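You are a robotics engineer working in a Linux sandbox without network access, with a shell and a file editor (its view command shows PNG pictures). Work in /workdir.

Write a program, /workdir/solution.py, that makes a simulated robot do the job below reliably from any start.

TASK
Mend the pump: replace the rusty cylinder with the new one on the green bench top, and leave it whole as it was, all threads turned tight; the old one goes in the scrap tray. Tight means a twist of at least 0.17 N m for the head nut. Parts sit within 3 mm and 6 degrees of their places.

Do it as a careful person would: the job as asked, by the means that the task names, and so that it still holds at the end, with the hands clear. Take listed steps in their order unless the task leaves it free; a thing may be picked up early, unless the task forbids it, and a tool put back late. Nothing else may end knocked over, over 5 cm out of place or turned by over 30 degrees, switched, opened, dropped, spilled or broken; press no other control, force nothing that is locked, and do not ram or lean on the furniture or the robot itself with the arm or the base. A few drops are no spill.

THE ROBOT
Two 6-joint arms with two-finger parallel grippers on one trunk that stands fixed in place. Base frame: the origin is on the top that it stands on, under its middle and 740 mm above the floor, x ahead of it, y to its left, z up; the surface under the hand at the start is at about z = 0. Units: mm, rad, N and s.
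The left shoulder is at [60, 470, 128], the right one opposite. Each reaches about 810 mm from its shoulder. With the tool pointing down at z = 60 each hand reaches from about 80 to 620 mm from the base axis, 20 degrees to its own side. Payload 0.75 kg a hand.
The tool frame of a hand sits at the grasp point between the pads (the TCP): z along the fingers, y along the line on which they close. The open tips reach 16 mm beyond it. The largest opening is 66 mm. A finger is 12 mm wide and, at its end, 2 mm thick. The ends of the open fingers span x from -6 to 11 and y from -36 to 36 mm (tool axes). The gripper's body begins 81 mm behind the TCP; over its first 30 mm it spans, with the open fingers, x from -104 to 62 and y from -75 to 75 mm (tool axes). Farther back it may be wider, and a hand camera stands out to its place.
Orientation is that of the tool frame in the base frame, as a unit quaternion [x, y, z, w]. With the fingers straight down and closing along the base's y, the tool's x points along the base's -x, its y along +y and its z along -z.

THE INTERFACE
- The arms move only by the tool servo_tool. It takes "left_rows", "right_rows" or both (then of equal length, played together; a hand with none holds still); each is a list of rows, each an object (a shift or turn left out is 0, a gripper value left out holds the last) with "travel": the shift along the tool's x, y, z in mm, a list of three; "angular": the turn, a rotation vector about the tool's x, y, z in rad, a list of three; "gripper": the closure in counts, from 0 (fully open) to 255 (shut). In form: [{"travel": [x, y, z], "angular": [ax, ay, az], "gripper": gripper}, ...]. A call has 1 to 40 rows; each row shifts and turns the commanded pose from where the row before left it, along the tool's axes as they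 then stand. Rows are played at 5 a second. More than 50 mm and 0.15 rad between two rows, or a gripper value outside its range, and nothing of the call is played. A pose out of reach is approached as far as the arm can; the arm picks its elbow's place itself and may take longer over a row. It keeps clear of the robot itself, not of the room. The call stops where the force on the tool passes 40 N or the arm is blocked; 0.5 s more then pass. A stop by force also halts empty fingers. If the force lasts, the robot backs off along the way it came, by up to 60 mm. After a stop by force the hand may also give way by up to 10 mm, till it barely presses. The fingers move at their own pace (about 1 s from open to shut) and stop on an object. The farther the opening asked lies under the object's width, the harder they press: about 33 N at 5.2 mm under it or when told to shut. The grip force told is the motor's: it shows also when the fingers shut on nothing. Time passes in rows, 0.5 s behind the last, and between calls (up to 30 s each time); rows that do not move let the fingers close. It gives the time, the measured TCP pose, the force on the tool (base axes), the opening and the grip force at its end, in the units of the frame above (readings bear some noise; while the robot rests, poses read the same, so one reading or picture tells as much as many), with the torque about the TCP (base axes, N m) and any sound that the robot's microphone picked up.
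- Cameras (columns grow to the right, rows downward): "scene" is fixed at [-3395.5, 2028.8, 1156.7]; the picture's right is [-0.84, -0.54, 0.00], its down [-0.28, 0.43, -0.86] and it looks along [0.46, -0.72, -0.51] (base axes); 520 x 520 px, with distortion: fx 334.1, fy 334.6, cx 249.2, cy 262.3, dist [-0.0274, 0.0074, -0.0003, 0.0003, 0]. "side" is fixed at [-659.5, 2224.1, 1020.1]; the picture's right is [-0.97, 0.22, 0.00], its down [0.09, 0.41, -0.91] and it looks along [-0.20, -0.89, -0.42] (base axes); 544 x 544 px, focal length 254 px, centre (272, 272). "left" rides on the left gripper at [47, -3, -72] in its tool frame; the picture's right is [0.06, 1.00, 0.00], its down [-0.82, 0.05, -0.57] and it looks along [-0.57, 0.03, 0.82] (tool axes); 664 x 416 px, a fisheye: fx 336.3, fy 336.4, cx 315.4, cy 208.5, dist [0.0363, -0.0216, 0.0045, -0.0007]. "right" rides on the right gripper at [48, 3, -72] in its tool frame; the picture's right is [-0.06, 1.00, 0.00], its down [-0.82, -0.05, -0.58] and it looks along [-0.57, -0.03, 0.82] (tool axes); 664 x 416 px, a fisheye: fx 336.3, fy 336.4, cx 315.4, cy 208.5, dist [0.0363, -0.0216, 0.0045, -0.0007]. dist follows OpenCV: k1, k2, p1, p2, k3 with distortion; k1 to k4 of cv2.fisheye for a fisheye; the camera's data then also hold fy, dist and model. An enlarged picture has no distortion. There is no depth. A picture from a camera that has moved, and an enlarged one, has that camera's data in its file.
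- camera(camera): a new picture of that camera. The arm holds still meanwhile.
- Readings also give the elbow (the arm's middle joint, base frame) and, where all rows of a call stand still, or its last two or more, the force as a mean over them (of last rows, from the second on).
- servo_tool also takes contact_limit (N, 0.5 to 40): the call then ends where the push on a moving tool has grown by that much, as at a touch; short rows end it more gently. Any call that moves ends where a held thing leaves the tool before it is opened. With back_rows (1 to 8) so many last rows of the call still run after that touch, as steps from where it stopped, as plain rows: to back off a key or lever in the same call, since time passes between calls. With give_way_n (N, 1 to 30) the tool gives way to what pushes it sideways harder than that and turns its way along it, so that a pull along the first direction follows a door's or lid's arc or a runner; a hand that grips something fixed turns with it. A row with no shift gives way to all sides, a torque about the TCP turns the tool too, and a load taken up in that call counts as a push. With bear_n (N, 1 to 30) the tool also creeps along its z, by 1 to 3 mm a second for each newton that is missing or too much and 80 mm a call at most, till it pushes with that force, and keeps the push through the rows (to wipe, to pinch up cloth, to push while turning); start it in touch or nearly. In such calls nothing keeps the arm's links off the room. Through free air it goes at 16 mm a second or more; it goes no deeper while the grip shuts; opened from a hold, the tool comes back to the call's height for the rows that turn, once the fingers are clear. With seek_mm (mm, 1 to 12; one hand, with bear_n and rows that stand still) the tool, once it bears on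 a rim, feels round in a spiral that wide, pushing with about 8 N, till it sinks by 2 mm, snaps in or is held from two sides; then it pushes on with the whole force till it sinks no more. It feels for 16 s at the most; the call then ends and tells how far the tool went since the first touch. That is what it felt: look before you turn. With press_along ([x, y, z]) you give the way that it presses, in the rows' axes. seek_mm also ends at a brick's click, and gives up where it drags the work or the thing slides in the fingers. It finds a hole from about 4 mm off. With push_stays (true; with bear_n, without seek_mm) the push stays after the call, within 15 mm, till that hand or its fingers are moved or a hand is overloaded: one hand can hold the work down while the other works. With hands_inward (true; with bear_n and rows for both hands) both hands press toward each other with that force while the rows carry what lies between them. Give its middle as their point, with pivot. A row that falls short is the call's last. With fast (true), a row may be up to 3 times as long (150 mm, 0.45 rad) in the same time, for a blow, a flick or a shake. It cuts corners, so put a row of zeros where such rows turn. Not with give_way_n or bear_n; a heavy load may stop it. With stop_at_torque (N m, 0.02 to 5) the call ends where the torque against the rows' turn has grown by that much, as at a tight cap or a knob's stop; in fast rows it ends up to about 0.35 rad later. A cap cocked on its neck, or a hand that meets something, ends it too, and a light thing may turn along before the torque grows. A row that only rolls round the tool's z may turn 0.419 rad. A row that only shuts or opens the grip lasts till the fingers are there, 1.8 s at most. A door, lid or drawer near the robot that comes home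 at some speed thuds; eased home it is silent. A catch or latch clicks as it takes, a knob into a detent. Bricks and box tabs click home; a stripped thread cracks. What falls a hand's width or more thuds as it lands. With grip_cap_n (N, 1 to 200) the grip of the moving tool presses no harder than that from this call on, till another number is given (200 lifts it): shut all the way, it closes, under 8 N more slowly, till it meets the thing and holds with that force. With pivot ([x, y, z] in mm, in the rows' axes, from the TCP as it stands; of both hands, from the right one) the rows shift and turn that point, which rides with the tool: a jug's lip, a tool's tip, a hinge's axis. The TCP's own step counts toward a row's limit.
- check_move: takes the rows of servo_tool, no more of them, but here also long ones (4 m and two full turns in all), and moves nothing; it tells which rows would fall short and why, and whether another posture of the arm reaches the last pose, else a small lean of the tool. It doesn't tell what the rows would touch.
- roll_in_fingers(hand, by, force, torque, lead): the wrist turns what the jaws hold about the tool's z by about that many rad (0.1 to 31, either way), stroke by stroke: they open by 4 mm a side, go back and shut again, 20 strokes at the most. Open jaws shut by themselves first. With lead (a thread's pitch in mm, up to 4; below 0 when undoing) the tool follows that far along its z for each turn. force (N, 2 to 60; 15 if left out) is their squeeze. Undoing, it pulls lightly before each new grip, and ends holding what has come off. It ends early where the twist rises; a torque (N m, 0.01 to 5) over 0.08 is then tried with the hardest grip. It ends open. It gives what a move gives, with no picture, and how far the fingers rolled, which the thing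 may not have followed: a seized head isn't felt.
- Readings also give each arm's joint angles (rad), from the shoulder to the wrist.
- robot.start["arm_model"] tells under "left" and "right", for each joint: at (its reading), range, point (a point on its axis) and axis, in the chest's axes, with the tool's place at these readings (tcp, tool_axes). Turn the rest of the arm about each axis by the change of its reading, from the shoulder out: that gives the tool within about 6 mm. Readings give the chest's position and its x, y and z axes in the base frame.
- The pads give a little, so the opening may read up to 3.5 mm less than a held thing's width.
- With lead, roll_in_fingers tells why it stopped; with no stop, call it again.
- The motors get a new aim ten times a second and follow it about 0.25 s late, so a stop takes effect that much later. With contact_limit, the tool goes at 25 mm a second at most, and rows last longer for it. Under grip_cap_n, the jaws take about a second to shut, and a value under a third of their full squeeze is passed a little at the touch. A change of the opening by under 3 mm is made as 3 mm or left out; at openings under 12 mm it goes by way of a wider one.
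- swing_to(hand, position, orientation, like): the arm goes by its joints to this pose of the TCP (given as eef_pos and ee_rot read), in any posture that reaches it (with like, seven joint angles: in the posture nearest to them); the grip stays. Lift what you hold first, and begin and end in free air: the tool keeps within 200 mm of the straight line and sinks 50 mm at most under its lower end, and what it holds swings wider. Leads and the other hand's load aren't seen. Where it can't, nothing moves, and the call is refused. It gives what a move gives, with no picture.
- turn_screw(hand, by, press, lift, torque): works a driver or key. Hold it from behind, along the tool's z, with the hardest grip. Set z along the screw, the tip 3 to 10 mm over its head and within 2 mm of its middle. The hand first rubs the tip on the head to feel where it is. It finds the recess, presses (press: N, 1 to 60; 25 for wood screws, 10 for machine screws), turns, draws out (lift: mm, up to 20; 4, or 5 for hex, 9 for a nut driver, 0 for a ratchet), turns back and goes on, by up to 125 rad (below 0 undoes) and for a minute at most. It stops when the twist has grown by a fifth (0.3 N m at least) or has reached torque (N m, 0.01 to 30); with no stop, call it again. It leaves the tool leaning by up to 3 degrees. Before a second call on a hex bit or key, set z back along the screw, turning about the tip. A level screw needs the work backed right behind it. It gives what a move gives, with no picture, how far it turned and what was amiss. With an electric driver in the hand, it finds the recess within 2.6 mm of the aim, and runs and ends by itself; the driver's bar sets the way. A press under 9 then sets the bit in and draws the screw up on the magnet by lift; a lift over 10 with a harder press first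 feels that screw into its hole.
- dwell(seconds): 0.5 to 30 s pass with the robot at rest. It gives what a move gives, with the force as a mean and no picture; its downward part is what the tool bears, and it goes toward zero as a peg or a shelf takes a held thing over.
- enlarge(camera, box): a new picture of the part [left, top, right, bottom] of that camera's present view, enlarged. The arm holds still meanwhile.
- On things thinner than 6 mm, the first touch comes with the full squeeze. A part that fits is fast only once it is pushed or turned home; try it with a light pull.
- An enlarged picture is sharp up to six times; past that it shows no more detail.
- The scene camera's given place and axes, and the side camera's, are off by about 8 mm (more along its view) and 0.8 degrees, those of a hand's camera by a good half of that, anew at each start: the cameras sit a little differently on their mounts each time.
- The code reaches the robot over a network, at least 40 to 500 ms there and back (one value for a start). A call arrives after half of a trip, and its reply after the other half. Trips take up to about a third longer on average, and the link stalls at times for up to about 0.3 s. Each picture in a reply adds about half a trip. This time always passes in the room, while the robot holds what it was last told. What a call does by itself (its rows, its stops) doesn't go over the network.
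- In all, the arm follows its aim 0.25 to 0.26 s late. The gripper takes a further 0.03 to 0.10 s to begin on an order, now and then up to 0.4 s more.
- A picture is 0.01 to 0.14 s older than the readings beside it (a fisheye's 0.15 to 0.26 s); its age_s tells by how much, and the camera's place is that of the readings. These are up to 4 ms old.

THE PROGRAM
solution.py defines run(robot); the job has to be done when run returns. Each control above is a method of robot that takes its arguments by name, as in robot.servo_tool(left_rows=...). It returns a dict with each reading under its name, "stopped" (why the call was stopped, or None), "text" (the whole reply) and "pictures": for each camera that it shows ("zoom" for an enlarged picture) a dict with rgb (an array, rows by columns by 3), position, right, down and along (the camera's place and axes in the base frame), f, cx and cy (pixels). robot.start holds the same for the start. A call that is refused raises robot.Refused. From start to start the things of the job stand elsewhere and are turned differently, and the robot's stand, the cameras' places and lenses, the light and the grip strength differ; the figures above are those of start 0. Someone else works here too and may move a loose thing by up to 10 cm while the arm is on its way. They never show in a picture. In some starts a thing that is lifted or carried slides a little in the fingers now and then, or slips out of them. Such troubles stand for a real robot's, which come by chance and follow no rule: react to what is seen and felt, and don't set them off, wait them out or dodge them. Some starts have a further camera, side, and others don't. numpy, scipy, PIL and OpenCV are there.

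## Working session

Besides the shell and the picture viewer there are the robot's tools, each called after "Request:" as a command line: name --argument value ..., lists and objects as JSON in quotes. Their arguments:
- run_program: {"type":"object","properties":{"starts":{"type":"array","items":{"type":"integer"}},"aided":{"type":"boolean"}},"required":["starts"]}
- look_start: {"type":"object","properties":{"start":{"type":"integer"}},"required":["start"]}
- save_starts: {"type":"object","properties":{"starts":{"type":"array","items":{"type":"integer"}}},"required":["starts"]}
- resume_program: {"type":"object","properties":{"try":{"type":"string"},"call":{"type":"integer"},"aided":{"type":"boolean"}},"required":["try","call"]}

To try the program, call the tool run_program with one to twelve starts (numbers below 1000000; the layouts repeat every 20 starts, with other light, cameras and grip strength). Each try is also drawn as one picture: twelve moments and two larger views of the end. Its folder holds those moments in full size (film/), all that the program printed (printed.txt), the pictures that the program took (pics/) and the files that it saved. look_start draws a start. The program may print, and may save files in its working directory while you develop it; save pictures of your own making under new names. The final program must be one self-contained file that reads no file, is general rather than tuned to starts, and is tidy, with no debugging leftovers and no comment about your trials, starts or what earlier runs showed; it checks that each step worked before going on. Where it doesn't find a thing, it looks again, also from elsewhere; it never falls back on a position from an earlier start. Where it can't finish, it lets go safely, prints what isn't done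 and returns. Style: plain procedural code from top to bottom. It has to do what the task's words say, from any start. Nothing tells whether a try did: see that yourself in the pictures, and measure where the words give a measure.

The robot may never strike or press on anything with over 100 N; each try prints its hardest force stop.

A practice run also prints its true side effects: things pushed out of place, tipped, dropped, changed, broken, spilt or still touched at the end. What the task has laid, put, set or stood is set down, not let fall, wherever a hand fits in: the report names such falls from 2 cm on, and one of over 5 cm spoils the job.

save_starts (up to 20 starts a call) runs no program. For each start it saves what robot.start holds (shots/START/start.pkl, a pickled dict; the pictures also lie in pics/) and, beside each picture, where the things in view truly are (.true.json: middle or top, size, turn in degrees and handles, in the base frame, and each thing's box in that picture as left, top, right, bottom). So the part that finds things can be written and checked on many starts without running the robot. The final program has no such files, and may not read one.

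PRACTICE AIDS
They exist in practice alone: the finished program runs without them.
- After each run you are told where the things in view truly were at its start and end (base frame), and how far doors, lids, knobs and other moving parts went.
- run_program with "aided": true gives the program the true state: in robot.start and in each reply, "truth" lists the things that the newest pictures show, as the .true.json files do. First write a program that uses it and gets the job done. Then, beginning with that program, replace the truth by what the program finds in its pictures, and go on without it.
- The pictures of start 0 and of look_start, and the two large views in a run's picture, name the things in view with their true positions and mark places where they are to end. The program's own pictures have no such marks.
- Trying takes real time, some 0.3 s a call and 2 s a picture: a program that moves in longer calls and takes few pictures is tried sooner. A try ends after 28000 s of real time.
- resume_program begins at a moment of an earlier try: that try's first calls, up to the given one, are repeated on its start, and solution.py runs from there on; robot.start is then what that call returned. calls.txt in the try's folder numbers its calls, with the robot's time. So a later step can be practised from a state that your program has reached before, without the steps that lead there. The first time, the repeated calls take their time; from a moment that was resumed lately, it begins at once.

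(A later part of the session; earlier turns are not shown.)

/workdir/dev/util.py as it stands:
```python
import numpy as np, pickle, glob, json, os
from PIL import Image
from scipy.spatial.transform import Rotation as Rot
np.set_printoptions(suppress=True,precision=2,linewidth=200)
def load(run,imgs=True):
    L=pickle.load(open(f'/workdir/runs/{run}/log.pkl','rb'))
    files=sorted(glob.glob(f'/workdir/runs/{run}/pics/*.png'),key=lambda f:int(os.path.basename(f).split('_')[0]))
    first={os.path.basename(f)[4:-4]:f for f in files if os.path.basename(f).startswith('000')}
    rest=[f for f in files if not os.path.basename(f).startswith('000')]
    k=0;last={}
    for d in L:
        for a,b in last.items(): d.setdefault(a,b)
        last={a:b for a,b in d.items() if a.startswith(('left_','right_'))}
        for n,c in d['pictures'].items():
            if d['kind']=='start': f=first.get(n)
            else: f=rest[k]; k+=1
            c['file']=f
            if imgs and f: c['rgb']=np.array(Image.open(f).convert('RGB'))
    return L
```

```bash
cd /workdir; ls; ls src dev runs; cat build.sh; cat src/a_geom.py src/b_shapes.py
```

```text
__pycache__
build.sh
dev
mont.py
pics
runs
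shots
solution.py
src
start0
tools_list.py
v
dev:
G.pkl
edge0.py
empty.py
f1.py
f2.py
f3.py
g1.py
g2.py
g3.pkl
g3.py
g4.py
g5.pkl
g5.py
g6.py
k1.py
k2.py
t1.py
util.py
vis0.py

runs:
002_start0
003_start0
004_start0
004_start20

src:
a_geom.py
b_shapes.py
c_vision.py
d_arm.py
e_look.py
y_dev.py
#!/bin/bash
# usage: build.sh experiment.py
cd /workdir
cat src/[a-h]_*.py "$1" src/y_dev.py > solution.py && python3 -m py_compile solution.py
"""Replace the rusty cylinder of a twin-head compressor pump with the new one.

All places are in the pump's frame: the origin is on the bench under its middle, x runs along a head's studs, y from
head to head and z up. Units are mm, rad and N. The arms' readings are only rough, so the true pose of a hand comes
from fitting the edges of the pump's known shape to the pictures of that hand's camera.
"""
import cv2
import numpy as np
from scipy.optimize import least_squares
from scipy.spatial import ConvexHull
from scipy.spatial.transform import Rotation

inv = np.linalg.inv
norm = np.linalg.norm


class Trouble(Exception):
    """A step could not be finished."""


# ---------------------------------------------------------------- poses

def pose_of(place=(0, 0, 0), turn=(0, 0, 0)):
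    pose = np.eye(4)
    pose[:3, :3] = cv2.Rodrigues(np.array(turn, float))[0]
    pose[:3, 3] = place
    return pose


def nudge(step):
    return pose_of(step[:3], step[3:])


def shifted(pose, x=0, y=0, z=0):
    return pose_of((x, y, z)) @ pose


def stepped(pose, step):
    """The pose shifted and turned about its own origin, in the outer axes."""
    new = pose_of(turn=step[3:]) @ pose
    new[:3, 3] = pose[:3, 3] + step[:3]
    return new


def gap(start, end):
    """The step that takes one pose to the other."""
    turn = Rotation.from_matrix(end[:3, :3] @ start[:3, :3].T).as_rotvec()
    return np.r_[end[:3, 3] - start[:3, 3], turn]


def carry(pose, points):
    return points @ pose[:3, :3].T + pose[:3, 3]


def yaw_of(pose):
    return np.arctan2(-pose[0, 1], pose[1, 1])


def tilt_of(pose):
    return np.arccos(np.clip(pose[2, 2], -1, 1))


def upright(place, yaw=0):
    return pose_of(place, (0, 0, yaw))


def hand_at(place, yaw=0, lean=0):
    """A tool that points down, with its camera looking towards yaw; a lean raises the camera's view."""
    return upright(place, yaw) @ pose_of(turn=(0, np.pi - lean, 0))


def grid(*axes):
    """All steps made of the given values of x, y, z and the three turns."""
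    return np.stack(np.meshgrid(*axes, indexing="ij"), -1).reshape(-1, 6).astype(float)


def span(half, step):
    return np.arange(-half, half + step / 2, step)


# ---------------------------------------------------------------- shapes
# A thing has edges (points with tangents), rods (round bars, seen by their outline) and convex solids that hide.

HEAD_Y, STUD_X, STUD_TOP = 95, 39, 197
BLOCK_TOP, PLATE_Z, COVER_TOP, PORT_TOP, PIPE_Z = 100, 150, 184, 189, 226
CYLINDER_R, CYLINDER_H, NUT_H, STACK_H = 27.5, 50, 20, 34
TIP = 16


def line(start, end, count):
    start, end = np.array(start, float), np.array(end, float)
    points = np.linspace(start, end, count + 2)[1:-1]
    return np.c_[points, np.tile((end - start) / norm(end - start), (count, 1))]


def ring(x, y, z, radius, count):
    angle = np.arange(count) * 2 * np.pi / count
    cos, sin = np.cos(angle), np.sin(angle)
    return np.c_[x + radius * cos, y + radius * sin, z + 0 * cos, -sin, cos, 0 * cos]


def oblong(x, y, z, spacing):
    corners = [(-x, -y, z), (x, -y, z), (x, y, z), (-x, y, z)]
    return [line(a, b, int(norm(np.subtract(a, b)) / spacing)) for a, b in zip(corners, corners[1:] + corners[:1])]


def hull(points):
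    return np.unique(ConvexHull(points).equations.round(5), axis=0)


def block(xs, ys, zs):
    return hull([(x, y, z) for x in xs for y in ys for z in zs])


def post(x, y, radius, zs):
    return hull(np.vstack([ring(x, y, z, radius, 16)[:, :3] for z in zs]))


def thing(edges=(), solids=(), rods=(), pose=np.eye(4)):
    return {"edges": np.vstack([np.zeros((0, 6)), *edges]), "solids": list(solids), "rods": list(rods), "pose": pose}


def pump_body():
    edges = oblong(65.1, 170.1, 8, 6) + [ring(x, y, 8.5, 3.5, 8) for x in (-55, 55) for y in (-158, 158)]
    motor = np.vstack([ring(0, 52, y, 45, 16)[:, [0, 2, 1]] for y in (-160, 160)])
    solids = [block((-65, 65), (-170, 170), (0, 8)), hull(motor), block((-50, -40), (-40, 40), (30, 72))]
    rods = []
    for y in (-HEAD_Y, HEAD_Y):
        solids.append(block((-48, 48), (y - 34, y + 34), (8, BLOCK_TOP)))
        rods += [((x, y, BLOCK_TOP + 3), (x, y, STUD_TOP - 6), 2.9, 12) for x in (-STUD_X, STUD_X)]
    return thing(edges, solids, rods)


def stack_shape(pose):
    """Valve plate, gasket and cover as they lie on each other; the origin is under the plate's middle."""
    edges = [ring(0, 0, 39.2, 9.6, 24)] + oblong(51.15, 29.2, 8, 6)
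    for side in (-1, 1):
        edges.append(line((side * 50, -28, STACK_H), (side * 50, 28, STACK_H), 16))
        for a, b in ((-50, -22.6), (-12.6, 12.6), (22.6, 50)):
            edges.append(line((a, side * 27.95, STACK_H), (b, side * 27.95, STACK_H), 7))
        for x in (12.55, 15.65, 19.55, 22.65):
            edges.append(line((side * x, -28, STACK_H), (side * x, 28, STACK_H), 8))
    solids = [block((-50, 50), (-28, 28), (0, STACK_H)), block((-51.2, 51.2), (-29.2, 29.2), (8, 12)),
              post(0, 0, 9.5, (STACK_H, 39))]
    return thing(edges, solids, pose=pose)


def nut_shape(pose):
    edges = [ring(0, 0, NUT_H, 12, 32), ring(0, 0, NUT_H, 2.95, 12)]
    return thing(edges, [post(0, 0, 12.3, (10, NUT_H)), post(0, 0, 7.5, (0, 10))], pose=pose)


def cylinder_shape(pose):
    edges = [ring(0, 0, CYLINDER_H, CYLINDER_R, 48), ring(0, 0, CYLINDER_H, 23.5, 48)]
    return thing(edges, [post(0, 0, CYLINDER_R, (0, CYLINDER_H))], pose=pose)


def pipe_shape(pose):
    """The origin is in the middle of the bar, which runs along y; the legs point down."""
    rods = [((0, -78, 0), (0, 78, 0), 5, 30)]
    solids = [hull(np.vstack([ring(0, 0, y, 5.1, 16)[:, [0, 2, 1]] for y in (-92, 92)]))]
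    for y in (-HEAD_Y, HEAD_Y):
        rods.append(((0, y, -16), (0, y, -46), 5, 8))
        solids.append(post(0, y, 5.1, (-50, -4)))
    return thing([], solids, rods, pose)


def finger_shape(opening, pose):
    edges, solids = [], []
    for side in (-1, 1):
        flip = np.array([1, side, 1])
        out = np.array([0, opening / 2, 0])
        for a, b, count in (((7, -0.1, TIP), (0.5, -0.1, TIP), 8), ((-1.17, -0.1, TIP), (-23.1, 6.07, -45), 30),
                            ((8.65, 2, TIP), (16, 17.53, -20), 16)):
            edges.append(line((a + out) * flip, (b + out) * flip, count))
        blade = [(9.7, -0.8, 17), (-2.2, -0.8, 17), (9.7, 3, 17), (-2.2, 3, 17),
                 (22.5, 5.4, -45), (-24.5, 5.4, -45), (22.5, 30, -45), (-24.5, 30, -45)]
        solids.append(hull((blade + out) * flip))
        solids.append(block((-25, 33), (side * (opening / 2 + 4.5), side * (opening / 2 + 45)), (-80, -42)))
    return thing(edges, solids, pose=pose)
```

```bash
cd /workdir; cat src/c_vision.py src/d_arm.py
```

```text
# ---------------------------------------------------------------- seeing

def project(picture, points):
    """Pixels of points that are given in the camera's axes."""
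    x, y, z = np.moveaxis(points, -1, 0)
    if picture.get("model") == "fisheye":
        radius = np.hypot(x, y) + 1e-9
        angle = np.arctan2(radius, z)
        scale = angle * np.polyval([*picture["dist"][::-1], 1], np.minimum(angle, 1.6) ** 2) / radius
    else:
        scale = 1 / np.maximum(z, 1e-3)
    return np.stack([picture["cx"] + picture["f"] * scale * x,
                     picture["cy"] + picture.get("fy", picture["f"]) * scale * y], -1)


def in_view(picture, pixels):
    height, width = picture["rgb"].shape[:2]
    return (pixels > 3).all(-1) & (pixels[..., 0] < width - 4) & (pixels[..., 1] < height - 4)


def sample(image, pixels):
    flat = np.clip(pixels, -9, 9999).astype(np.float32).reshape(len(pixels), -1, 2)
    values = cv2.remap(image, flat[..., 0], flat[..., 1], cv2.INTER_CUBIC, borderMode=cv2.BORDER_REPLICATE)
    return values.reshape(*pixels.shape[:-1], -1)


def hidden(points, eye, things):
    """Which points have a solid between them and the eye."""
    covered = np.zeros(len(points), bool)
    for other in things:
        back = inv(other["pose"])
        local = carry(back, points)
        towards = carry(back, eye) - local
        for planes in other["solids"]:
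            room = -0.3 - planes[:, 3] - local @ planes[:, :3].T
            rate = towards @ planes[:, :3].T
            rate[np.abs(rate) < 1e-9] = 1e-9
            reach = room / rate
            covered |= np.where(rate < 0, reach, 0).max(1) < np.where(rate > 0, reach, 1).min(1).clip(max=1)
    return covered


def outline(shape, eye):
    """A thing's edges and the outlines of its rods, as points and tangents in the outer frame."""
    parts = [shape["edges"]]
    eye = carry(inv(shape["pose"]), eye)
    for start, end, radius, count in shape["rods"]:
        axis = line(start, end, count)
        across = np.cross(axis[0, 3:], eye - start)
        towards = np.cross(across, axis[0, 3:])
        near = min(radius / norm(across), 1)
        for side in (-1, 1):
            offset = radius * (near * towards + side * np.sqrt(1 - near ** 2) * across) / norm(across)
            parts.append(axis + np.r_[offset, 0, 0, 0])
    edges = np.vstack(parts)
    return np.c_[carry(shape["pose"], edges[:, :3]), edges[:, 3:] @ shape["pose"][:3, :3].T]


def visible_edges(picture, shapes, screens):
    eye = picture["eye"][:3, 3]
    edges = np.vstack([outline(shape, eye) for shape in shapes])
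    edges = edges[in_view(picture, project(picture, carry(inv(picture["eye"]), edges[:, :3])))]
    return edges[~hidden(edges[:, :3], eye, screens)]


def edge_pixels(picture, points, tangents):
    pixels = project(picture, points)
    along = project(picture, points + 0.1 * tangents) - pixels
    return pixels, along / (norm(along, axis=-1, keepdims=True) + 1e-9)


def nearest_edges(picture, pixels, along, reach):
    """How far across each expected edge the picture has one, and whether it has."""
    if "smooth" not in picture:
        picture["smooth"] = cv2.GaussianBlur(picture["rgb"].astype(np.float32), (0, 0), 0.6)
    across = along @ [[0, 1], [-1, 0]]
    steps = span(reach + 1.5, 0.5)
    probes = pixels[:, None] + steps[:, None] * across[:, None]
    profile = sum(sample(picture["smooth"], probes + k * along[:, None]) for k in (-1.5, 0, 1.5)) / 3
    slope = norm(profile[:, 2:] - profile[:, :-2], axis=2) / np.sqrt(3)
    before, peak, after, steps = slope[:, :-2], slope[:, 1:-1], slope[:, 2:], steps[2:-2]
    merit = np.sqrt(peak) * np.exp(-0.5 * (steps / (0.6 * reach)) ** 2)
    merit *= (peak >= before) & (peak > after) & (peak > 3.5)
    best = np.arange(len(pixels)), merit.argmax(1)
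    fine = 0.25 * (before - after)[best] / np.minimum((before - 2 * peak + after)[best], -1e-6)
    return across, steps[best[1]] + fine, merit[best] > 0


def fit(picture, shapes, screens, pivot, doubt, start=np.zeros(6), reaches=(5, 4, 3, 2, 2)):
    """Move shapes as one until their edges lie on the picture's.

    The step is taken in the pivot's axes, and doubt is how large each of its six parts is expected to be. Gives the
    motion, the share and number of edge points that then agree, and the step's covariance.
    """
    step = np.array(start, float)
    motion = pivot @ nudge(step) @ inv(pivot)
    moved = [{**shape, "pose": motion @ shape["pose"]} for shape in shapes]
    others = [other for other in screens if not any(other is shape for shape in shapes)]
    edges = visible_edges(picture, moved, others + (moved if screens else []))
    weights = np.diag(1 / np.square(doubt))
    if len(edges) < 12:
        return {"motion": motion, "share": 0.0, "count": 0, "spread": inv(weights)}
    back = inv(motion @ pivot)
    points, tangents = carry(back, edges[:, :3]), edges[:, 3:] @ back[:3, :3].T
    to_camera = inv(picture["eye"]) @ pivot
    for reach in reaches:
        view = to_camera @ nudge(step)
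        pixels, along = edge_pixels(picture, carry(view, points), tangents @ view[:3, :3].T)
        across, miss, found = nearest_edges(picture, pixels, along, reach)
        found &= in_view(picture, pixels)
        slopes = np.stack([((project(picture, carry(to_camera @ nudge(step + d), points)) - pixels) * across).sum(1)
                           for d in np.eye(6) * 1e-4], 1) / 1e-4
        change = np.zeros(6)
        for _ in range(4):
            trust = found / (1 + ((miss - slopes @ change) / (reach / 4)) ** 2) / 0.8 ** 2
            spread = inv(slopes.T * trust @ slopes + weights)
            change = spread @ (slopes.T * trust @ miss - weights @ (step - start))
        step += change
        agree = found & (np.abs(miss - slopes @ change) < 0.8)
    return {"motion": pivot @ nudge(step) @ inv(pivot), "share": agree.mean(), "count": agree.sum(), "spread": spread}


def edge_directions(picture, blur):
    """For each pixel the doubled angle of its edge, as a vector that is the longer the clearer the edge."""
    if ("directions", blur) not in picture:
        image = cv2.GaussianBlur(picture["rgb"].astype(np.float32), (0, 0), 0.8)
        right, down = cv2.Sobel(image, -1, 1, 0) / 8, cv2.Sobel(image, -1, 0, 1) / 8
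        doubled = np.dstack([(down ** 2 - right ** 2).mean(2), (-2 * right * down).mean(2)])
        doubled /= norm(doubled, axis=2, keepdims=True) + 25
        picture["directions", blur] = cv2.GaussianBlur(doubled, (0, 0), blur) * picture["open"][..., None]
    return picture["directions", blur]


def likely_steps(picture, edges, pivot, steps, count, blur=1.5):
    """Of many steps in the pivot's axes, the few distinct ones that lay the edges best on the picture's."""
    back = inv(pivot)
    points, tangents = carry(back, edges[:, :3]), edges[:, 3:] @ back[:3, :3].T
    to_camera = inv(picture["eye"]) @ pivot
    directions = edge_directions(picture, blur)
    scores, marks = [], []
    for part in np.array_split(steps, 1 + len(steps) * len(edges) // 300000):
        turns = (to_camera[:3, :3] @ Rotation.from_rotvec(part[:, 3:]).as_matrix()).transpose(0, 2, 1)
        pixels, along = edge_pixels(picture, points @ turns + carry(to_camera, part[:, :3])[:, None], tangents @ turns)
        seen = in_view(picture, pixels)
        column, row = np.moveaxis(np.rint(pixels * seen[..., None]).astype(int), -1, 0)
        x, y = np.moveaxis(along, -1, 0)
        found = directions[row, column]
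        scores.append((seen * (found[..., 0] * (x * x - y * y) + found[..., 1] * 2 * x * y)).sum(1))
        marks.append(pixels[:, ::max(1, len(edges) // 5)])
    scores, marks, best = np.concatenate(scores), np.concatenate(marks), []
    for _ in range(count):
        index = scores.argmax()
        best.append(steps[index])
        scores[norm(marks - marks[index], axis=2).max(1) < 4 * blur] = -np.inf
    return best


def search(picture, shapes, screens, pivot, doubt, steps, count=3, blur=1.5):
    """The best fit that starts from one of the most likely steps."""
    edges = visible_edges(picture, shapes, screens)
    starts = likely_steps(picture, edges, pivot, steps, count, blur) if len(edges) else steps[:1]
    return max((fit(picture, shapes, screens, pivot, doubt, start) for start in starts), key=lambda f: f["count"])


def open_pixels(picture, opening, mount):
    """Which pixels the fingers leave free."""
    height, width = picture["rgb"].shape[:2]
    column, row = np.meshgrid(np.arange(0, width, 4) + 1.5, np.arange(0, height, 4) + 1.5)
    rays = pixel_rays(picture, np.c_[column.ravel(), row.ravel()])
    covered = hidden(rays * 200, np.zeros(3), [finger_shape(opening, inv(mount))]).reshape(column.shape)
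    return cv2.resize((~covered).astype(np.uint8), (width, height), interpolation=cv2.INTER_NEAREST)


def pixel_rays(picture, pixels):
    flat = (pixels - [picture["cx"], picture["cy"]]) / [picture["f"], picture.get("fy", picture["f"])]
    radius = norm(flat, axis=-1, keepdims=True) + 1e-9
    angle = np.arctan(radius)
    if picture.get("model") == "fisheye":
        for _ in range(8):
            angle = radius / np.polyval([*picture["dist"][::-1], 1], angle ** 2)
    return np.concatenate([np.sin(angle) * flat / radius, np.cos(angle)], -1)


# ---------------------------------------------------------------- the arms

JOINTS = [0, 1, 3, 4, 5, 6]
FRICTION = np.array([3, 17, 8, 3, 4.5, 4.5]) * 1e-3
CALIBRATION_DOUBT = np.array([300, 300, 2, 0.003, 0.003, 0.5, 1e-4, 0.04, 0.04, 0.05, 0.05, 0.05, 0.012, 0.012])


def new_arm(robot, name):
    """What is known of an arm: its chain, readings, aim, friction and calibration."""
    model, picture = robot.start["arm_model"][name], robot.start["pictures"][name]
    axes = np.array(model["axis"])[JOINTS]
    tool = pose_of(model["tcp"], Rotation.from_matrix(np.transpose(model["tool_axes"])).as_rotvec())
    chest = pose_of(robot.start["chest position"])
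    view = Rotation.from_matrix(np.transpose([picture["right"], picture["down"], picture["along"]]))
    hand = pose_of(robot.start[name + "_eef_pos"], Rotation.from_quat(robot.start[name + "_ee_rot"]).as_rotvec())
    arm = {"robot": robot, "name": name, "side": 1 if name == "left" else -1, "tool": chest @ tool,
           "axes": axes / norm(axes, axis=1, keepdims=True), "points": carry(chest, np.array(model["point"])[JOINTS]),
           "zero": np.array(model["at"])[JOINTS], "range": np.array(model["range"])[JOINTS],
           "mount": inv(hand) @ pose_of(picture["position"], view.as_rotvec()),
           "calibration": np.zeros(len(CALIBRATION_DOUBT)), "sightings": [], "local": None, "load": None,
           "friction": FRICTION.copy(), "aim doubt": np.full(6, 0.004)}
    note_readings(arm, robot.start)
    arm["aim"] = arm["joints"]
    return arm


def note_readings(arm, reply):
    name = arm["name"]
    arm["joints"] = np.array(reply[name + "_joint angles"])[JOINTS]
    arm["opening"], arm["squeeze"] = reply[name + "_grip_width"], reply[name + "_finger_force"]
    arm["force"], arm["reply"] = np.array(reply[name + "_ft_force"]), reply


def chain(arm, joints):
    """The tool's pose in the base frame, and each joint's axis and a point on it."""
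    pose, axes, points = np.eye(4), np.empty((6, 3)), np.empty((6, 3))
    for k, (axis, point, angle) in enumerate(zip(arm["axes"], arm["points"], joints - arm["zero"])):
        axes[k], points[k] = pose[:3, :3] @ axis, carry(pose, point)
        turn = pose_of(turn=axis * angle)
        turn[:3, 3] = point - turn[:3, :3] @ point
        pose = pose @ turn
    return pose @ arm["tool"], axes, points


def jacobian(pose, axes, points):
    return np.vstack([np.cross(axes, pose[:3, 3] - points).T, axes.T])


def solve_chain(arm, pose, joints):
    for _ in range(40):
        links = chain(arm, joints)
        miss = gap(links[0], pose)
        if norm(miss[:3]) < 0.01 and norm(miss[3:]) < 1e-4:
            return joints
        change = np.linalg.solve(jacobian(*links), miss)
        joints = joints + change / max(1, np.abs(change).max() / 0.3)
    return None


def joint_errors(arm, joints, calibration):
    """By how much the joints truly differ from their readings: an offset each, and sag at shoulder and elbow."""
    points = chain(arm, joints)[2][:, :2]
    levers = np.array([norm(points[4] - points[1]) / 400 - 1, norm(points[4] - points[2]) / 290 - 1])
    return calibration[6:12] + np.r_[0, calibration[12:] * levers, 0, 0, 0]


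def true_joints(arm, joints):
    errors = joint_errors(arm, joints, arm["calibration"])
    if arm["local"]:
        seen_at, rest = arm["local"]
        errors = errors + rest * np.exp(-np.sum((joints - seen_at)[:5] ** 2) / 0.4 ** 2)
    return joints + errors


def tool_pose(arm):
    return nudge(arm["calibration"][:6]) @ chain(arm, true_joints(arm, arm["joints"]))[0]


def joints_for(arm, pose, near):
    """The readings at which the tool truly has this pose, or None if it is out of reach."""
    true = solve_chain(arm, inv(nudge(arm["calibration"][:6])) @ pose, true_joints(arm, near))
    if true is None:
        return None
    joints = true
    for _ in range(3):
        joints = joints + true - true_joints(arm, joints)
    inside = (joints > arm["range"][:, 0] + 0.03) & (joints < arm["range"][:, 1] - 0.03)
    return joints if inside.all() else None


def calibrate(arm, pose):
    """Take in that the tool has been seen at this pose."""
    arm["sightings"].append((arm["joints"], pose))
    if len(arm["sightings"]) > 24:
        joints = np.array([joints for joints, _ in arm["sightings"]])
        nearest = (norm(joints[:, None] - joints, axis=2) + np.tri(len(joints)) * 9).min(1)
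        del arm["sightings"][nearest.argmin()]
    scale = np.array([1, 1, 1, 300, 300, 300]) / 0.7
    for _ in range(3):
        calibration = arm["calibration"]
        base = nudge(calibration[:6])
        rows, misses = [np.diag(1 / CALIBRATION_DOUBT)], [-calibration / CALIBRATION_DOUBT]
        for joints, seen in arm["sightings"]:
            errors = joint_errors(arm, joints, calibration)
            tool, axes, points = chain(arm, joints + errors)
            tool = base @ tool
            by_joint = jacobian(tool, axes @ base[:3, :3].T, carry(base, points))
            by_turn = jacobian(tool, np.eye(3), base[:3, 3])
            levers = joint_errors(arm, joints, np.r_[np.zeros(12), 1, 1])[1:3]
            miss = gap(tool, seen) * scale
            trust = (1 + (norm(miss) / 4) ** 2) ** -0.5 if len(arm["sightings"]) > 6 else 1
            rows.append(np.c_[np.eye(6, 3), by_turn, by_joint, by_joint[:, 1:3] * levers] * scale[:, None] * trust)
            misses.append(miss * trust)
        arm["calibration"] = calibration + np.linalg.lstsq(np.vstack(rows), np.concatenate(misses))[0]
    expected = arm["joints"] + joint_errors(arm, arm["joints"], arm["calibration"])
    true = solve_chain(arm, inv(nudge(arm["calibration"][:6])) @ pose, expected)
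    arm["local"] = None if true is None else (arm["joints"], true - expected)


def play(arm, aims, gripper=None, **options):
    """Send the arm through these joint aims; gives whether it was not stopped."""
    rows, poses = [], [chain(arm, aim)[0] for aim in [arm["aim"], *aims]]
    for start, end in zip(poses, poses[1:]):
        step = gap(start, end)
        parts = int(max(norm(step[:3]) / 49, norm(step[3:]) / 0.148)) + 1
        for part in range(parts):
            back = stepped(start, step * part / parts)[:3, :3].T
            rows.append({"travel": list(back @ step[:3] / parts), "angular": list(back @ step[3:] / parts)})
    if gripper is not None:
        rows[0]["gripper"] = gripper
    arm["aim"] = aims[-1]
    for first in range(0, len(rows), 40):
        reply = arm["robot"].servo_tool(**{arm["name"] + "_rows": rows[first:first + 40]}, **options)
        note_readings(arm, reply)
        if reply["stopped"] or "out of reach" in reply["text"]:
            forget_aim(arm)
            return False
    return True


def forget_aim(arm):
    arm["aim"], arm["aim doubt"] = arm["joints"], 2 * FRICTION


def joint_path(arm, poses, pace, start=None):
    """Joint readings along straight lines through the poses, or None if a part of them is out of reach."""
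    path = [arm["joints"] if start is None else start]
    here = nudge(arm["calibration"][:6]) @ chain(arm, true_joints(arm, path[0]))[0]
    for pose in poses:
        step = gap(here, pose)
        count = int(max(norm(step[:3]) / pace, norm(step[3:]) / min(0.13, pace / 150))) + 1
        for part in range(1, count + 1):
            path.append(joints_for(arm, stepped(here, step * part / count), path[-1]))
            if path[-1] is None:
                return None
        here = pose
    return path


def follow(arm, path, free=True, gripper=None):
    """Run along a joint path, leading each joint by its friction, and let the joints rest at its end."""
    at, way, aims = path[0], np.zeros(6), []
    for joints in path[1:]:
        moving = np.abs(joints - at) > 0.0006
        way = np.where(moving, np.sign(joints - at), way)
        if not aims:
            aims.append(at + way * arm["friction"])
        at = np.where(moving, joints, at)
        aims.append(at + way * arm["friction"])
    if not play(arm, [*aims, aims[-1], at], gripper):
        return False
    if free:
        learn_friction(arm, way, arm["joints"] - at, np.abs(at - path[0]))
    return True


def learn_friction(arm, way, overshoot, distance):
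    """Share a free move's error between the aim, which is not read back, and the joints' friction."""
    way = way * (np.abs(overshoot + way * distance) > 0.0012) + way * (distance > 0.004) * (np.abs(overshoot + way * distance) <= 0.0012)
    doubt = arm["aim doubt"] ** 2 + (0.01 * norm(distance[:3])) ** 2 + 0.0008 ** 2
    gain = np.abs(way) * doubt / (doubt + (0.001 + 0.1 * FRICTION) ** 2)
    arm["aim"] = arm["aim"] + gain * overshoot
    arm["aim doubt"] = np.sqrt(doubt * (1 - gain))
    arm["friction"] = np.clip(arm["friction"] - 0.3 * (1 - gain) * way * overshoot, FRICTION / 3, FRICTION * 2)


def move(arm, *poses, pace=30, free=True, gripper=None):
    path = joint_path(arm, poses, pace)
    if path is None:
        raise Trouble(f"the {arm['name']} hand cannot reach {poses[-1][:3, 3].round()}")
    return follow(arm, path, free, gripper)


def counts(opening):
    return float(np.clip(255 * (1 - opening / 66), 0, 255))


def set_fingers(arm, opening, **options):
    rows = [{"gripper": counts(opening)}, {}]
    note_readings(arm, arm["robot"].servo_tool(**{arm["name"] + "_rows": rows}, **options))
```

```bash
cd /workdir; cat src/e_look.py src/y_dev.py; cat dev/t1.py; cat dev/vis0.py; cat mont.py
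```

```text
# ---------------------------------------------------------------- looking

HAND_DOUBT = np.array([3, 3, 3, 0.012, 0.012, 0.012])


def snapshot(arm):
    """A new picture, with the camera's pose as the readings give it and with what the hand holds."""
    picture = arm["robot"].camera(camera=arm["name"])["pictures"][arm["name"]]
    picture["open"] = open_pixels(picture, arm["opening"], arm["mount"])
    place_eye(arm, picture)
    return picture


def place_eye(arm, picture):
    tool = tool_pose(arm)
    picture["eye"] = tool @ arm["mount"]
    picture["hand"] = [finger_shape(arm["opening"], tool)]
    if arm["load"]:
        arm["load"]["pose"] = tool @ arm["grip"]
        picture["hand"].append(arm["load"])


def find_mount(arm, picture):
    """Correct the camera's place on the hand by where it sees the open fingers."""
    picture = {**picture, "eye": arm["mount"], "open": np.ones(picture["rgb"].shape[:2])}
    fingers = finger_shape(arm["opening"], np.eye(4))
    steps = grid(span(10, 1), span(10, 1), span(10, 1), 0, 0, 0)
    found = search(picture, [fingers], [], arm["mount"], [5, 5, 5, 0.008, 0.008, 0.008], steps, blur=2)
    if found["share"] > 0.7:
        arm["mount"] = inv(found["motion"]) @ arm["mount"]
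    return found["share"] > 0.7


def landmarks(scene):
    return [shape for shape in scene.values() if shape.get("fixed")]


def locate(arm, scene, picture, wide=False):
    """Find the hand's true pose by the pump in its picture; gives whether that worked."""
    screens = [*scene.values(), *picture["hand"]]
    pivot = picture["eye"]
    if wide:
        steps = grid(0, 0, 0, span(0.1, 0.007), span(0.1, 0.007), span(0.075, 0.025))
        found = search(picture, landmarks(scene), screens, pivot, HAND_DOUBT * 4, steps, 5, 2)
    else:
        found = fit(picture, landmarks(scene), screens, pivot, HAND_DOUBT)
    if found["share"] < 0.7 and not wide:
        steps = grid(span(6, 2), span(6, 2), 0, span(0.03, 0.006), span(0.03, 0.006), 0)
        found = max(found, search(picture, landmarks(scene), screens, pivot, HAND_DOUBT, steps),
                    key=lambda f: f["count"])
    picture["eye"] = inv(found["motion"]) @ picture["eye"]
    screens[len(scene):] = [{**shape, "pose": inv(found["motion"]) @ shape["pose"]} for shape in picture["hand"]]
    final = fit(picture, landmarks(scene), screens, picture["eye"], HAND_DOUBT, reaches=(3, 2, 2))
    good = final["share"] > 0.55 and final["count"] > 60
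    before = tool_pose(arm)  # DEV
    if good:
        calibrate(arm, inv(final["motion"]) @ picture["eye"] @ inv(arm["mount"]))
    place_eye(arm, picture)
    trace("locate", arm, scene, picture, f"{final['share']:.2f} {final['count']} {mm(gap(before, tool_pose(arm)))}")  # DEV
    return good


def look(arm, scene, wide=False):
    picture = snapshot(arm)
    picture["located"] = locate(arm, scene, picture, wide)
    return picture


def whole_pump():
    scene = {"body": pump_body(), "pipe": pipe_shape(upright((0, 0, PIPE_Z)))}
    for side in (-1, 1):
        y = side * HEAD_Y
        scene["cylinder", side] = cylinder_shape(upright((0, y, BLOCK_TOP)))
        scene["stack", side] = stack_shape(upright((0, y, PLATE_Z)))
        for end in (-1, 1):
            scene["nut", side, end] = nut_shape(upright((end * STUD_X, y, COVER_TOP)))
    for shape in scene.values():
        shape["fixed"] = True
    return scene


def find_pump(arm, scene, picture):
    """Search the whole picture for the pump and tie the arm's frame to it."""
    tops = np.vstack([outline(shape, np.array([0, 0, 1e4])) for shape in landmarks(scene)])
    tops = tops[tops[:, 2] > COVER_TOP - 1][::3]
    under = picture["eye"][:3, 3] * (1, 1, 0)
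    steps = grid(span(160, 4), span(240, 4), 0, 0, 0, span(0.18, 0.06)) + np.r_[under + (60, 0, 0), 0, 0, 0]
    best = None
    for step in likely_steps(picture, tops, np.eye(4), steps, 6, 2.5):
        view = {**picture, "eye": inv(nudge(step)) @ picture["eye"]}
        screens = [*scene.values(), finger_shape(arm["opening"], view["eye"] @ inv(arm["mount"]))]
        heads = pose_of((0, arm["side"] * HEAD_Y, COVER_TOP))
        tilts = grid(0, 0, span(12, 6), span(0.1, 0.02), span(0.1, 0.02), span(0.03, 0.03))
        found = search(view, landmarks(scene), screens, heads, HAND_DOUBT * 4, tilts, 3, 2.5)
        view["eye"] = inv(found["motion"]) @ view["eye"]
        found = fit(view, landmarks(scene), screens, heads, HAND_DOUBT * 4)
        if best is None or found["count"] > best[0]["count"]:
            best = found, inv(found["motion"]) @ view["eye"]
    found, eye = best
    trace("find pump", arm, scene, {**picture, "eye": eye}, f"{found['share']:.2f} {found['count']}")  # DEV
    if found["share"] < 0.6 or found["count"] < 150:
        return False
    calibrate(arm, eye @ inv(arm["mount"]))
    return True


# ---------------------------------------------------------------- dev harness
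import pickle, time, copy, traceback
np.set_printoptions(suppress=True, precision=2, linewidth=200)
LOG = []
DEV = {"calls": 0, "pics": 0, "clock": 0}


def mm(step):
    return f"{np.round(step[:3], 1)} {np.degrees(step[3:]).round(1)}"


def say(*a):
    print(f"[{DEV['calls']} p{DEV['pics']}]", *a)


def trace(kind, arm, scene, picture, text, extra=()):
    say("  ", kind, arm["name"], text)
    LOG.append({"kind": kind, "hand": arm["name"], "pic": picture.get("id"), "call": DEV["calls"], "text": text,
                "eye": picture["eye"].copy(), "mount": arm["mount"], "opening": arm["opening"], "joints": arm["joints"],
                "cam": {k: v for k, v in picture.items() if k in ("f", "fy", "cx", "cy", "dist", "model")},
                "scene": {k: dict(v) for k, v in scene.items()}, "held": [dict(v) for v in picture["hand"]],
                "extra": [dict(v) for v in extra], "truth": picture.get("truth")})


class Spy:
    def __init__(self, robot):
        self.robot, self.start, self.Refused = robot, robot.start, robot.Refused

    def __getattr__(self, name):
        def call(**k):
            r = getattr(self.robot, name)(**k)
            DEV["calls"] += 1
            for c in r["pictures"].values():
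                DEV["pics"] += 1
                c["id"] = DEV["pics"]
                c["truth"] = r.get("truth")
            odd = [l for l in r["text"].split("\n") if not l.startswith(("clock", "left_", "right_", "chest", "left joints", "right joints", "truth"))]
            if name not in ("camera", "enlarge") and (odd or r["stopped"]):
                say("  !", name, r["stopped"], odd)
            LOG.append({"kind": "call", "name": name, "call": DEV["calls"], "args": k,
                        "reply": {a: b for a, b in r.items() if a not in ("pictures", "text")}})
            return r
        return call


def checkpoint(name, state):
    def strip(o):
        if isinstance(o, Spy):
            return "ROBOT"
        return None
    with open(f"ck_{name}.pkl", "wb") as f:
        p = pickle.Pickler(f)
        p.persistent_id = strip
        p.dump(state)
    say("CHECKPOINT", name)


def restore(path, robot):
    with open(path, "rb") as f:
        p = pickle.Unpickler(f)
        p.persistent_load = lambda i: robot
        return p.load()


def truth(picture, *names):
    t = picture.get("truth") or []
    if isinstance(t, dict):
        t = t.get("things", [])
    say("   truth", [(x["name"], x.get("centre"), x.get("yaw"), x.get("tilt")) for x in t if x["name"] in names])


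def run(robot):
    try:
        main(Spy(robot))
    except BaseException:
        traceback.print_exc(file=__import__("sys").stdout)
    pickle.dump(LOG, open("log.pkl", "wb"))
import sys,time,pickle,glob; sys.path.insert(0,'/workdir')
from solution import *
from util import load
class R: pass
for s in range(0):
    r=R();r.start=pickle.load(open(f'/workdir/shots/{s}/start.pkl','rb'))
    for h in('left','right'):
        a=new_arm(r,h);m0=a['mount'];t=time.time();ok=find_mount(a,r.start['pictures'][h]);print(s,h,ok,mm(gap(m0,a['mount'])),round(time.time()-t,1))
for run in('004_start20','004_start0'):
    L=load(run);r=R();r.start=L[0]
    for h in('left','right'):
        a=new_arm(r,h);print(find_mount(a,r.start['pictures'][h]),a['mount'][:3,3]);sc=whole_pump();n=0
        for d in L:
            if d['kind']!='cam' or d['hand']!=h: continue
            note_readings(a,d);p=d['pictures'][h];p['open']=open_pixels(p,a['opening'],a['mount']);place_eye(a,p);t=time.time()
            if n==0: find_pump(a,sc,p)
            else: locate(a,sc,p,n<3)
            n+=1
            if n<5:print(time.time()-t)
            if n>22:break
        print(a['calibration'][:3],a['calibration'][3:]*1000)
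from util import *
import cv2
from scipy.optimize import least_squares
def T(R,p):
    M=np.eye(4);M[:3,:3]=R;M[:3,3]=p;return M
def camT(c):
    R=np.array([c['right'],c['down'],c['along']]).T
    return T(Rot.from_matrix(R).as_matrix(),c['position'])
def tr(M,P): return P@M[:3,:3].T+M[:3,3]
def proj(c,Q):
    if c.get('model')=='fisheye':
        r=np.hypot(Q[...,0],Q[...,1])+1e-9;t=np.arctan2(r,Q[...,2]);k=c['dist']
        s=t*(1+k[0]*t**2+k[1]*t**4+k[2]*t**6+k[3]*t**8)/r
    else: s=1/np.maximum(Q[...,2],1e-3)
    return np.stack([c['cx']+c['f']*s*Q[...,0],c['cy']+c.get('fy',c['f'])*s*Q[...,1]],-1)
def rays(c,uv):
    uv=np.array(uv,float)
    x=(uv[...,0]-c['cx'])/c['f'];y=(uv[...,1]-c['cy'])/c.get('fy',c['f'])
    if c.get('model')=='fisheye':
        td=np.hypot(x,y)+1e-9;t=td.copy();k=c['dist']
        for i in range(10): t=td/(1+k[0]*t**2+k[1]*t**4+k[2]*t**6+k[3]*t**8)
        return np.stack([np.sin(t)*x/td,np.sin(t)*y/td,np.cos(t)],-1)
    d=np.stack([x,y,np.ones_like(x)],-1);return d/np.linalg.norm(d,axis=-1,keepdims=True)
def show(c,pts=(),scale=2,box=None,grid=0):
    im=c['rgb']; x0,y0=0,0
    if box: x0,y0,x1,y1=box; im=im[y0:y1,x0:x1]
    im=cv2.resize(im,None,fx=scale,fy=scale,interpolation=cv2.INTER_CUBIC)
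    if grid:
        for x in range((x0+grid-1)//grid*grid,x0+im.shape[1]//scale,grid):
            X=int((x-x0+.5)*scale);cv2.line(im,(X,0),(X,8),(255,255,0));cv2.putText(im,str(x),(X+2,18),0,.4,(255,255,0))
        for y in range((y0+grid-1)//grid*grid,y0+im.shape[0]//scale,grid):
            Y=int((y-y0+.5)*scale);cv2.line(im,(0,Y),(8,Y),(255,255,0));cv2.putText(im,str(y),(10,Y+4),0,.4,(255,255,0))
    for uv,col in pts:
        for u,v in np.atleast_2d(uv):
            if abs(u)<5000 and abs(v)<5000: cv2.circle(im,(int(((u-x0+.5)*scale-.5)*16),int(((v-y0+.5)*scale-.5)*16)),16,col,-1,cv2.LINE_AA,4)
    return im
def tile(ims,cols,out):
    h=max(i.shape[0] for i in ims);w=max(i.shape[1] for i in ims)
    W=np.zeros((h*((len(ims)+cols-1)//cols),w*cols,3),np.uint8)
    for k,i in enumerate(ims): W[k//cols*h:k//cols*h+i.shape[0],k%cols*w:k%cols*w+i.shape[1]]=i
    Image.fromarray(W).save('/workdir/v/'+out)
def line(a,b,st=3):
    a=np.array(a,float);b=np.array(b,float);n=max(2,int(np.linalg.norm(b-a)/st))
    return a+(b-a)*((np.arange(n)+.5)/n)[:,None]
def rect(x,y0,y1,z,st=3):
    return np.vstack([line((-x,y0,z),(x,y0,z),st),line((x,y0,z),(x,y1,z),st),line((x,y1,z),(-x,y1,z),st),line((-x,y1,z),(-x,y0,z),st)])
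def circ(x,y,z,r,n=24):
    a=np.arange(n)*2*np.pi/n;return np.c_[x+r*np.cos(a),y+r*np.sin(a),np.full(n,z)]
import sys
from PIL import Image, ImageDraw
def mont(files,out,cols=2,rot=False,scale=1.0):
    ims=[Image.open(f).convert('RGB') for f in files]
    if rot: ims=[i.rotate(180) for i in ims]
    if scale!=1: ims=[i.resize((int(i.width*scale),int(i.height*scale)),Image.LANCZOS) for i in ims]
    w=max(i.width for i in ims);h=max(i.height for i in ims)
    W=Image.new('RGB',(w*cols,h*((len(ims)+cols-1)//cols)))
    for k,i in enumerate(ims):
        W.paste(i,((k%cols)*w,(k//cols)*h))
        ImageDraw.Draw(W).text(((k%cols)*w+3,(k//cols)*h+3),files[k].split('/')[-1],fill=(255,255,0))
    W.save(out)
if __name__=='__main__':
    a=sys.argv[1:]
    mont(a[4:],a[0],int(a[1]),a[2]=='r',float(a[3]))
```

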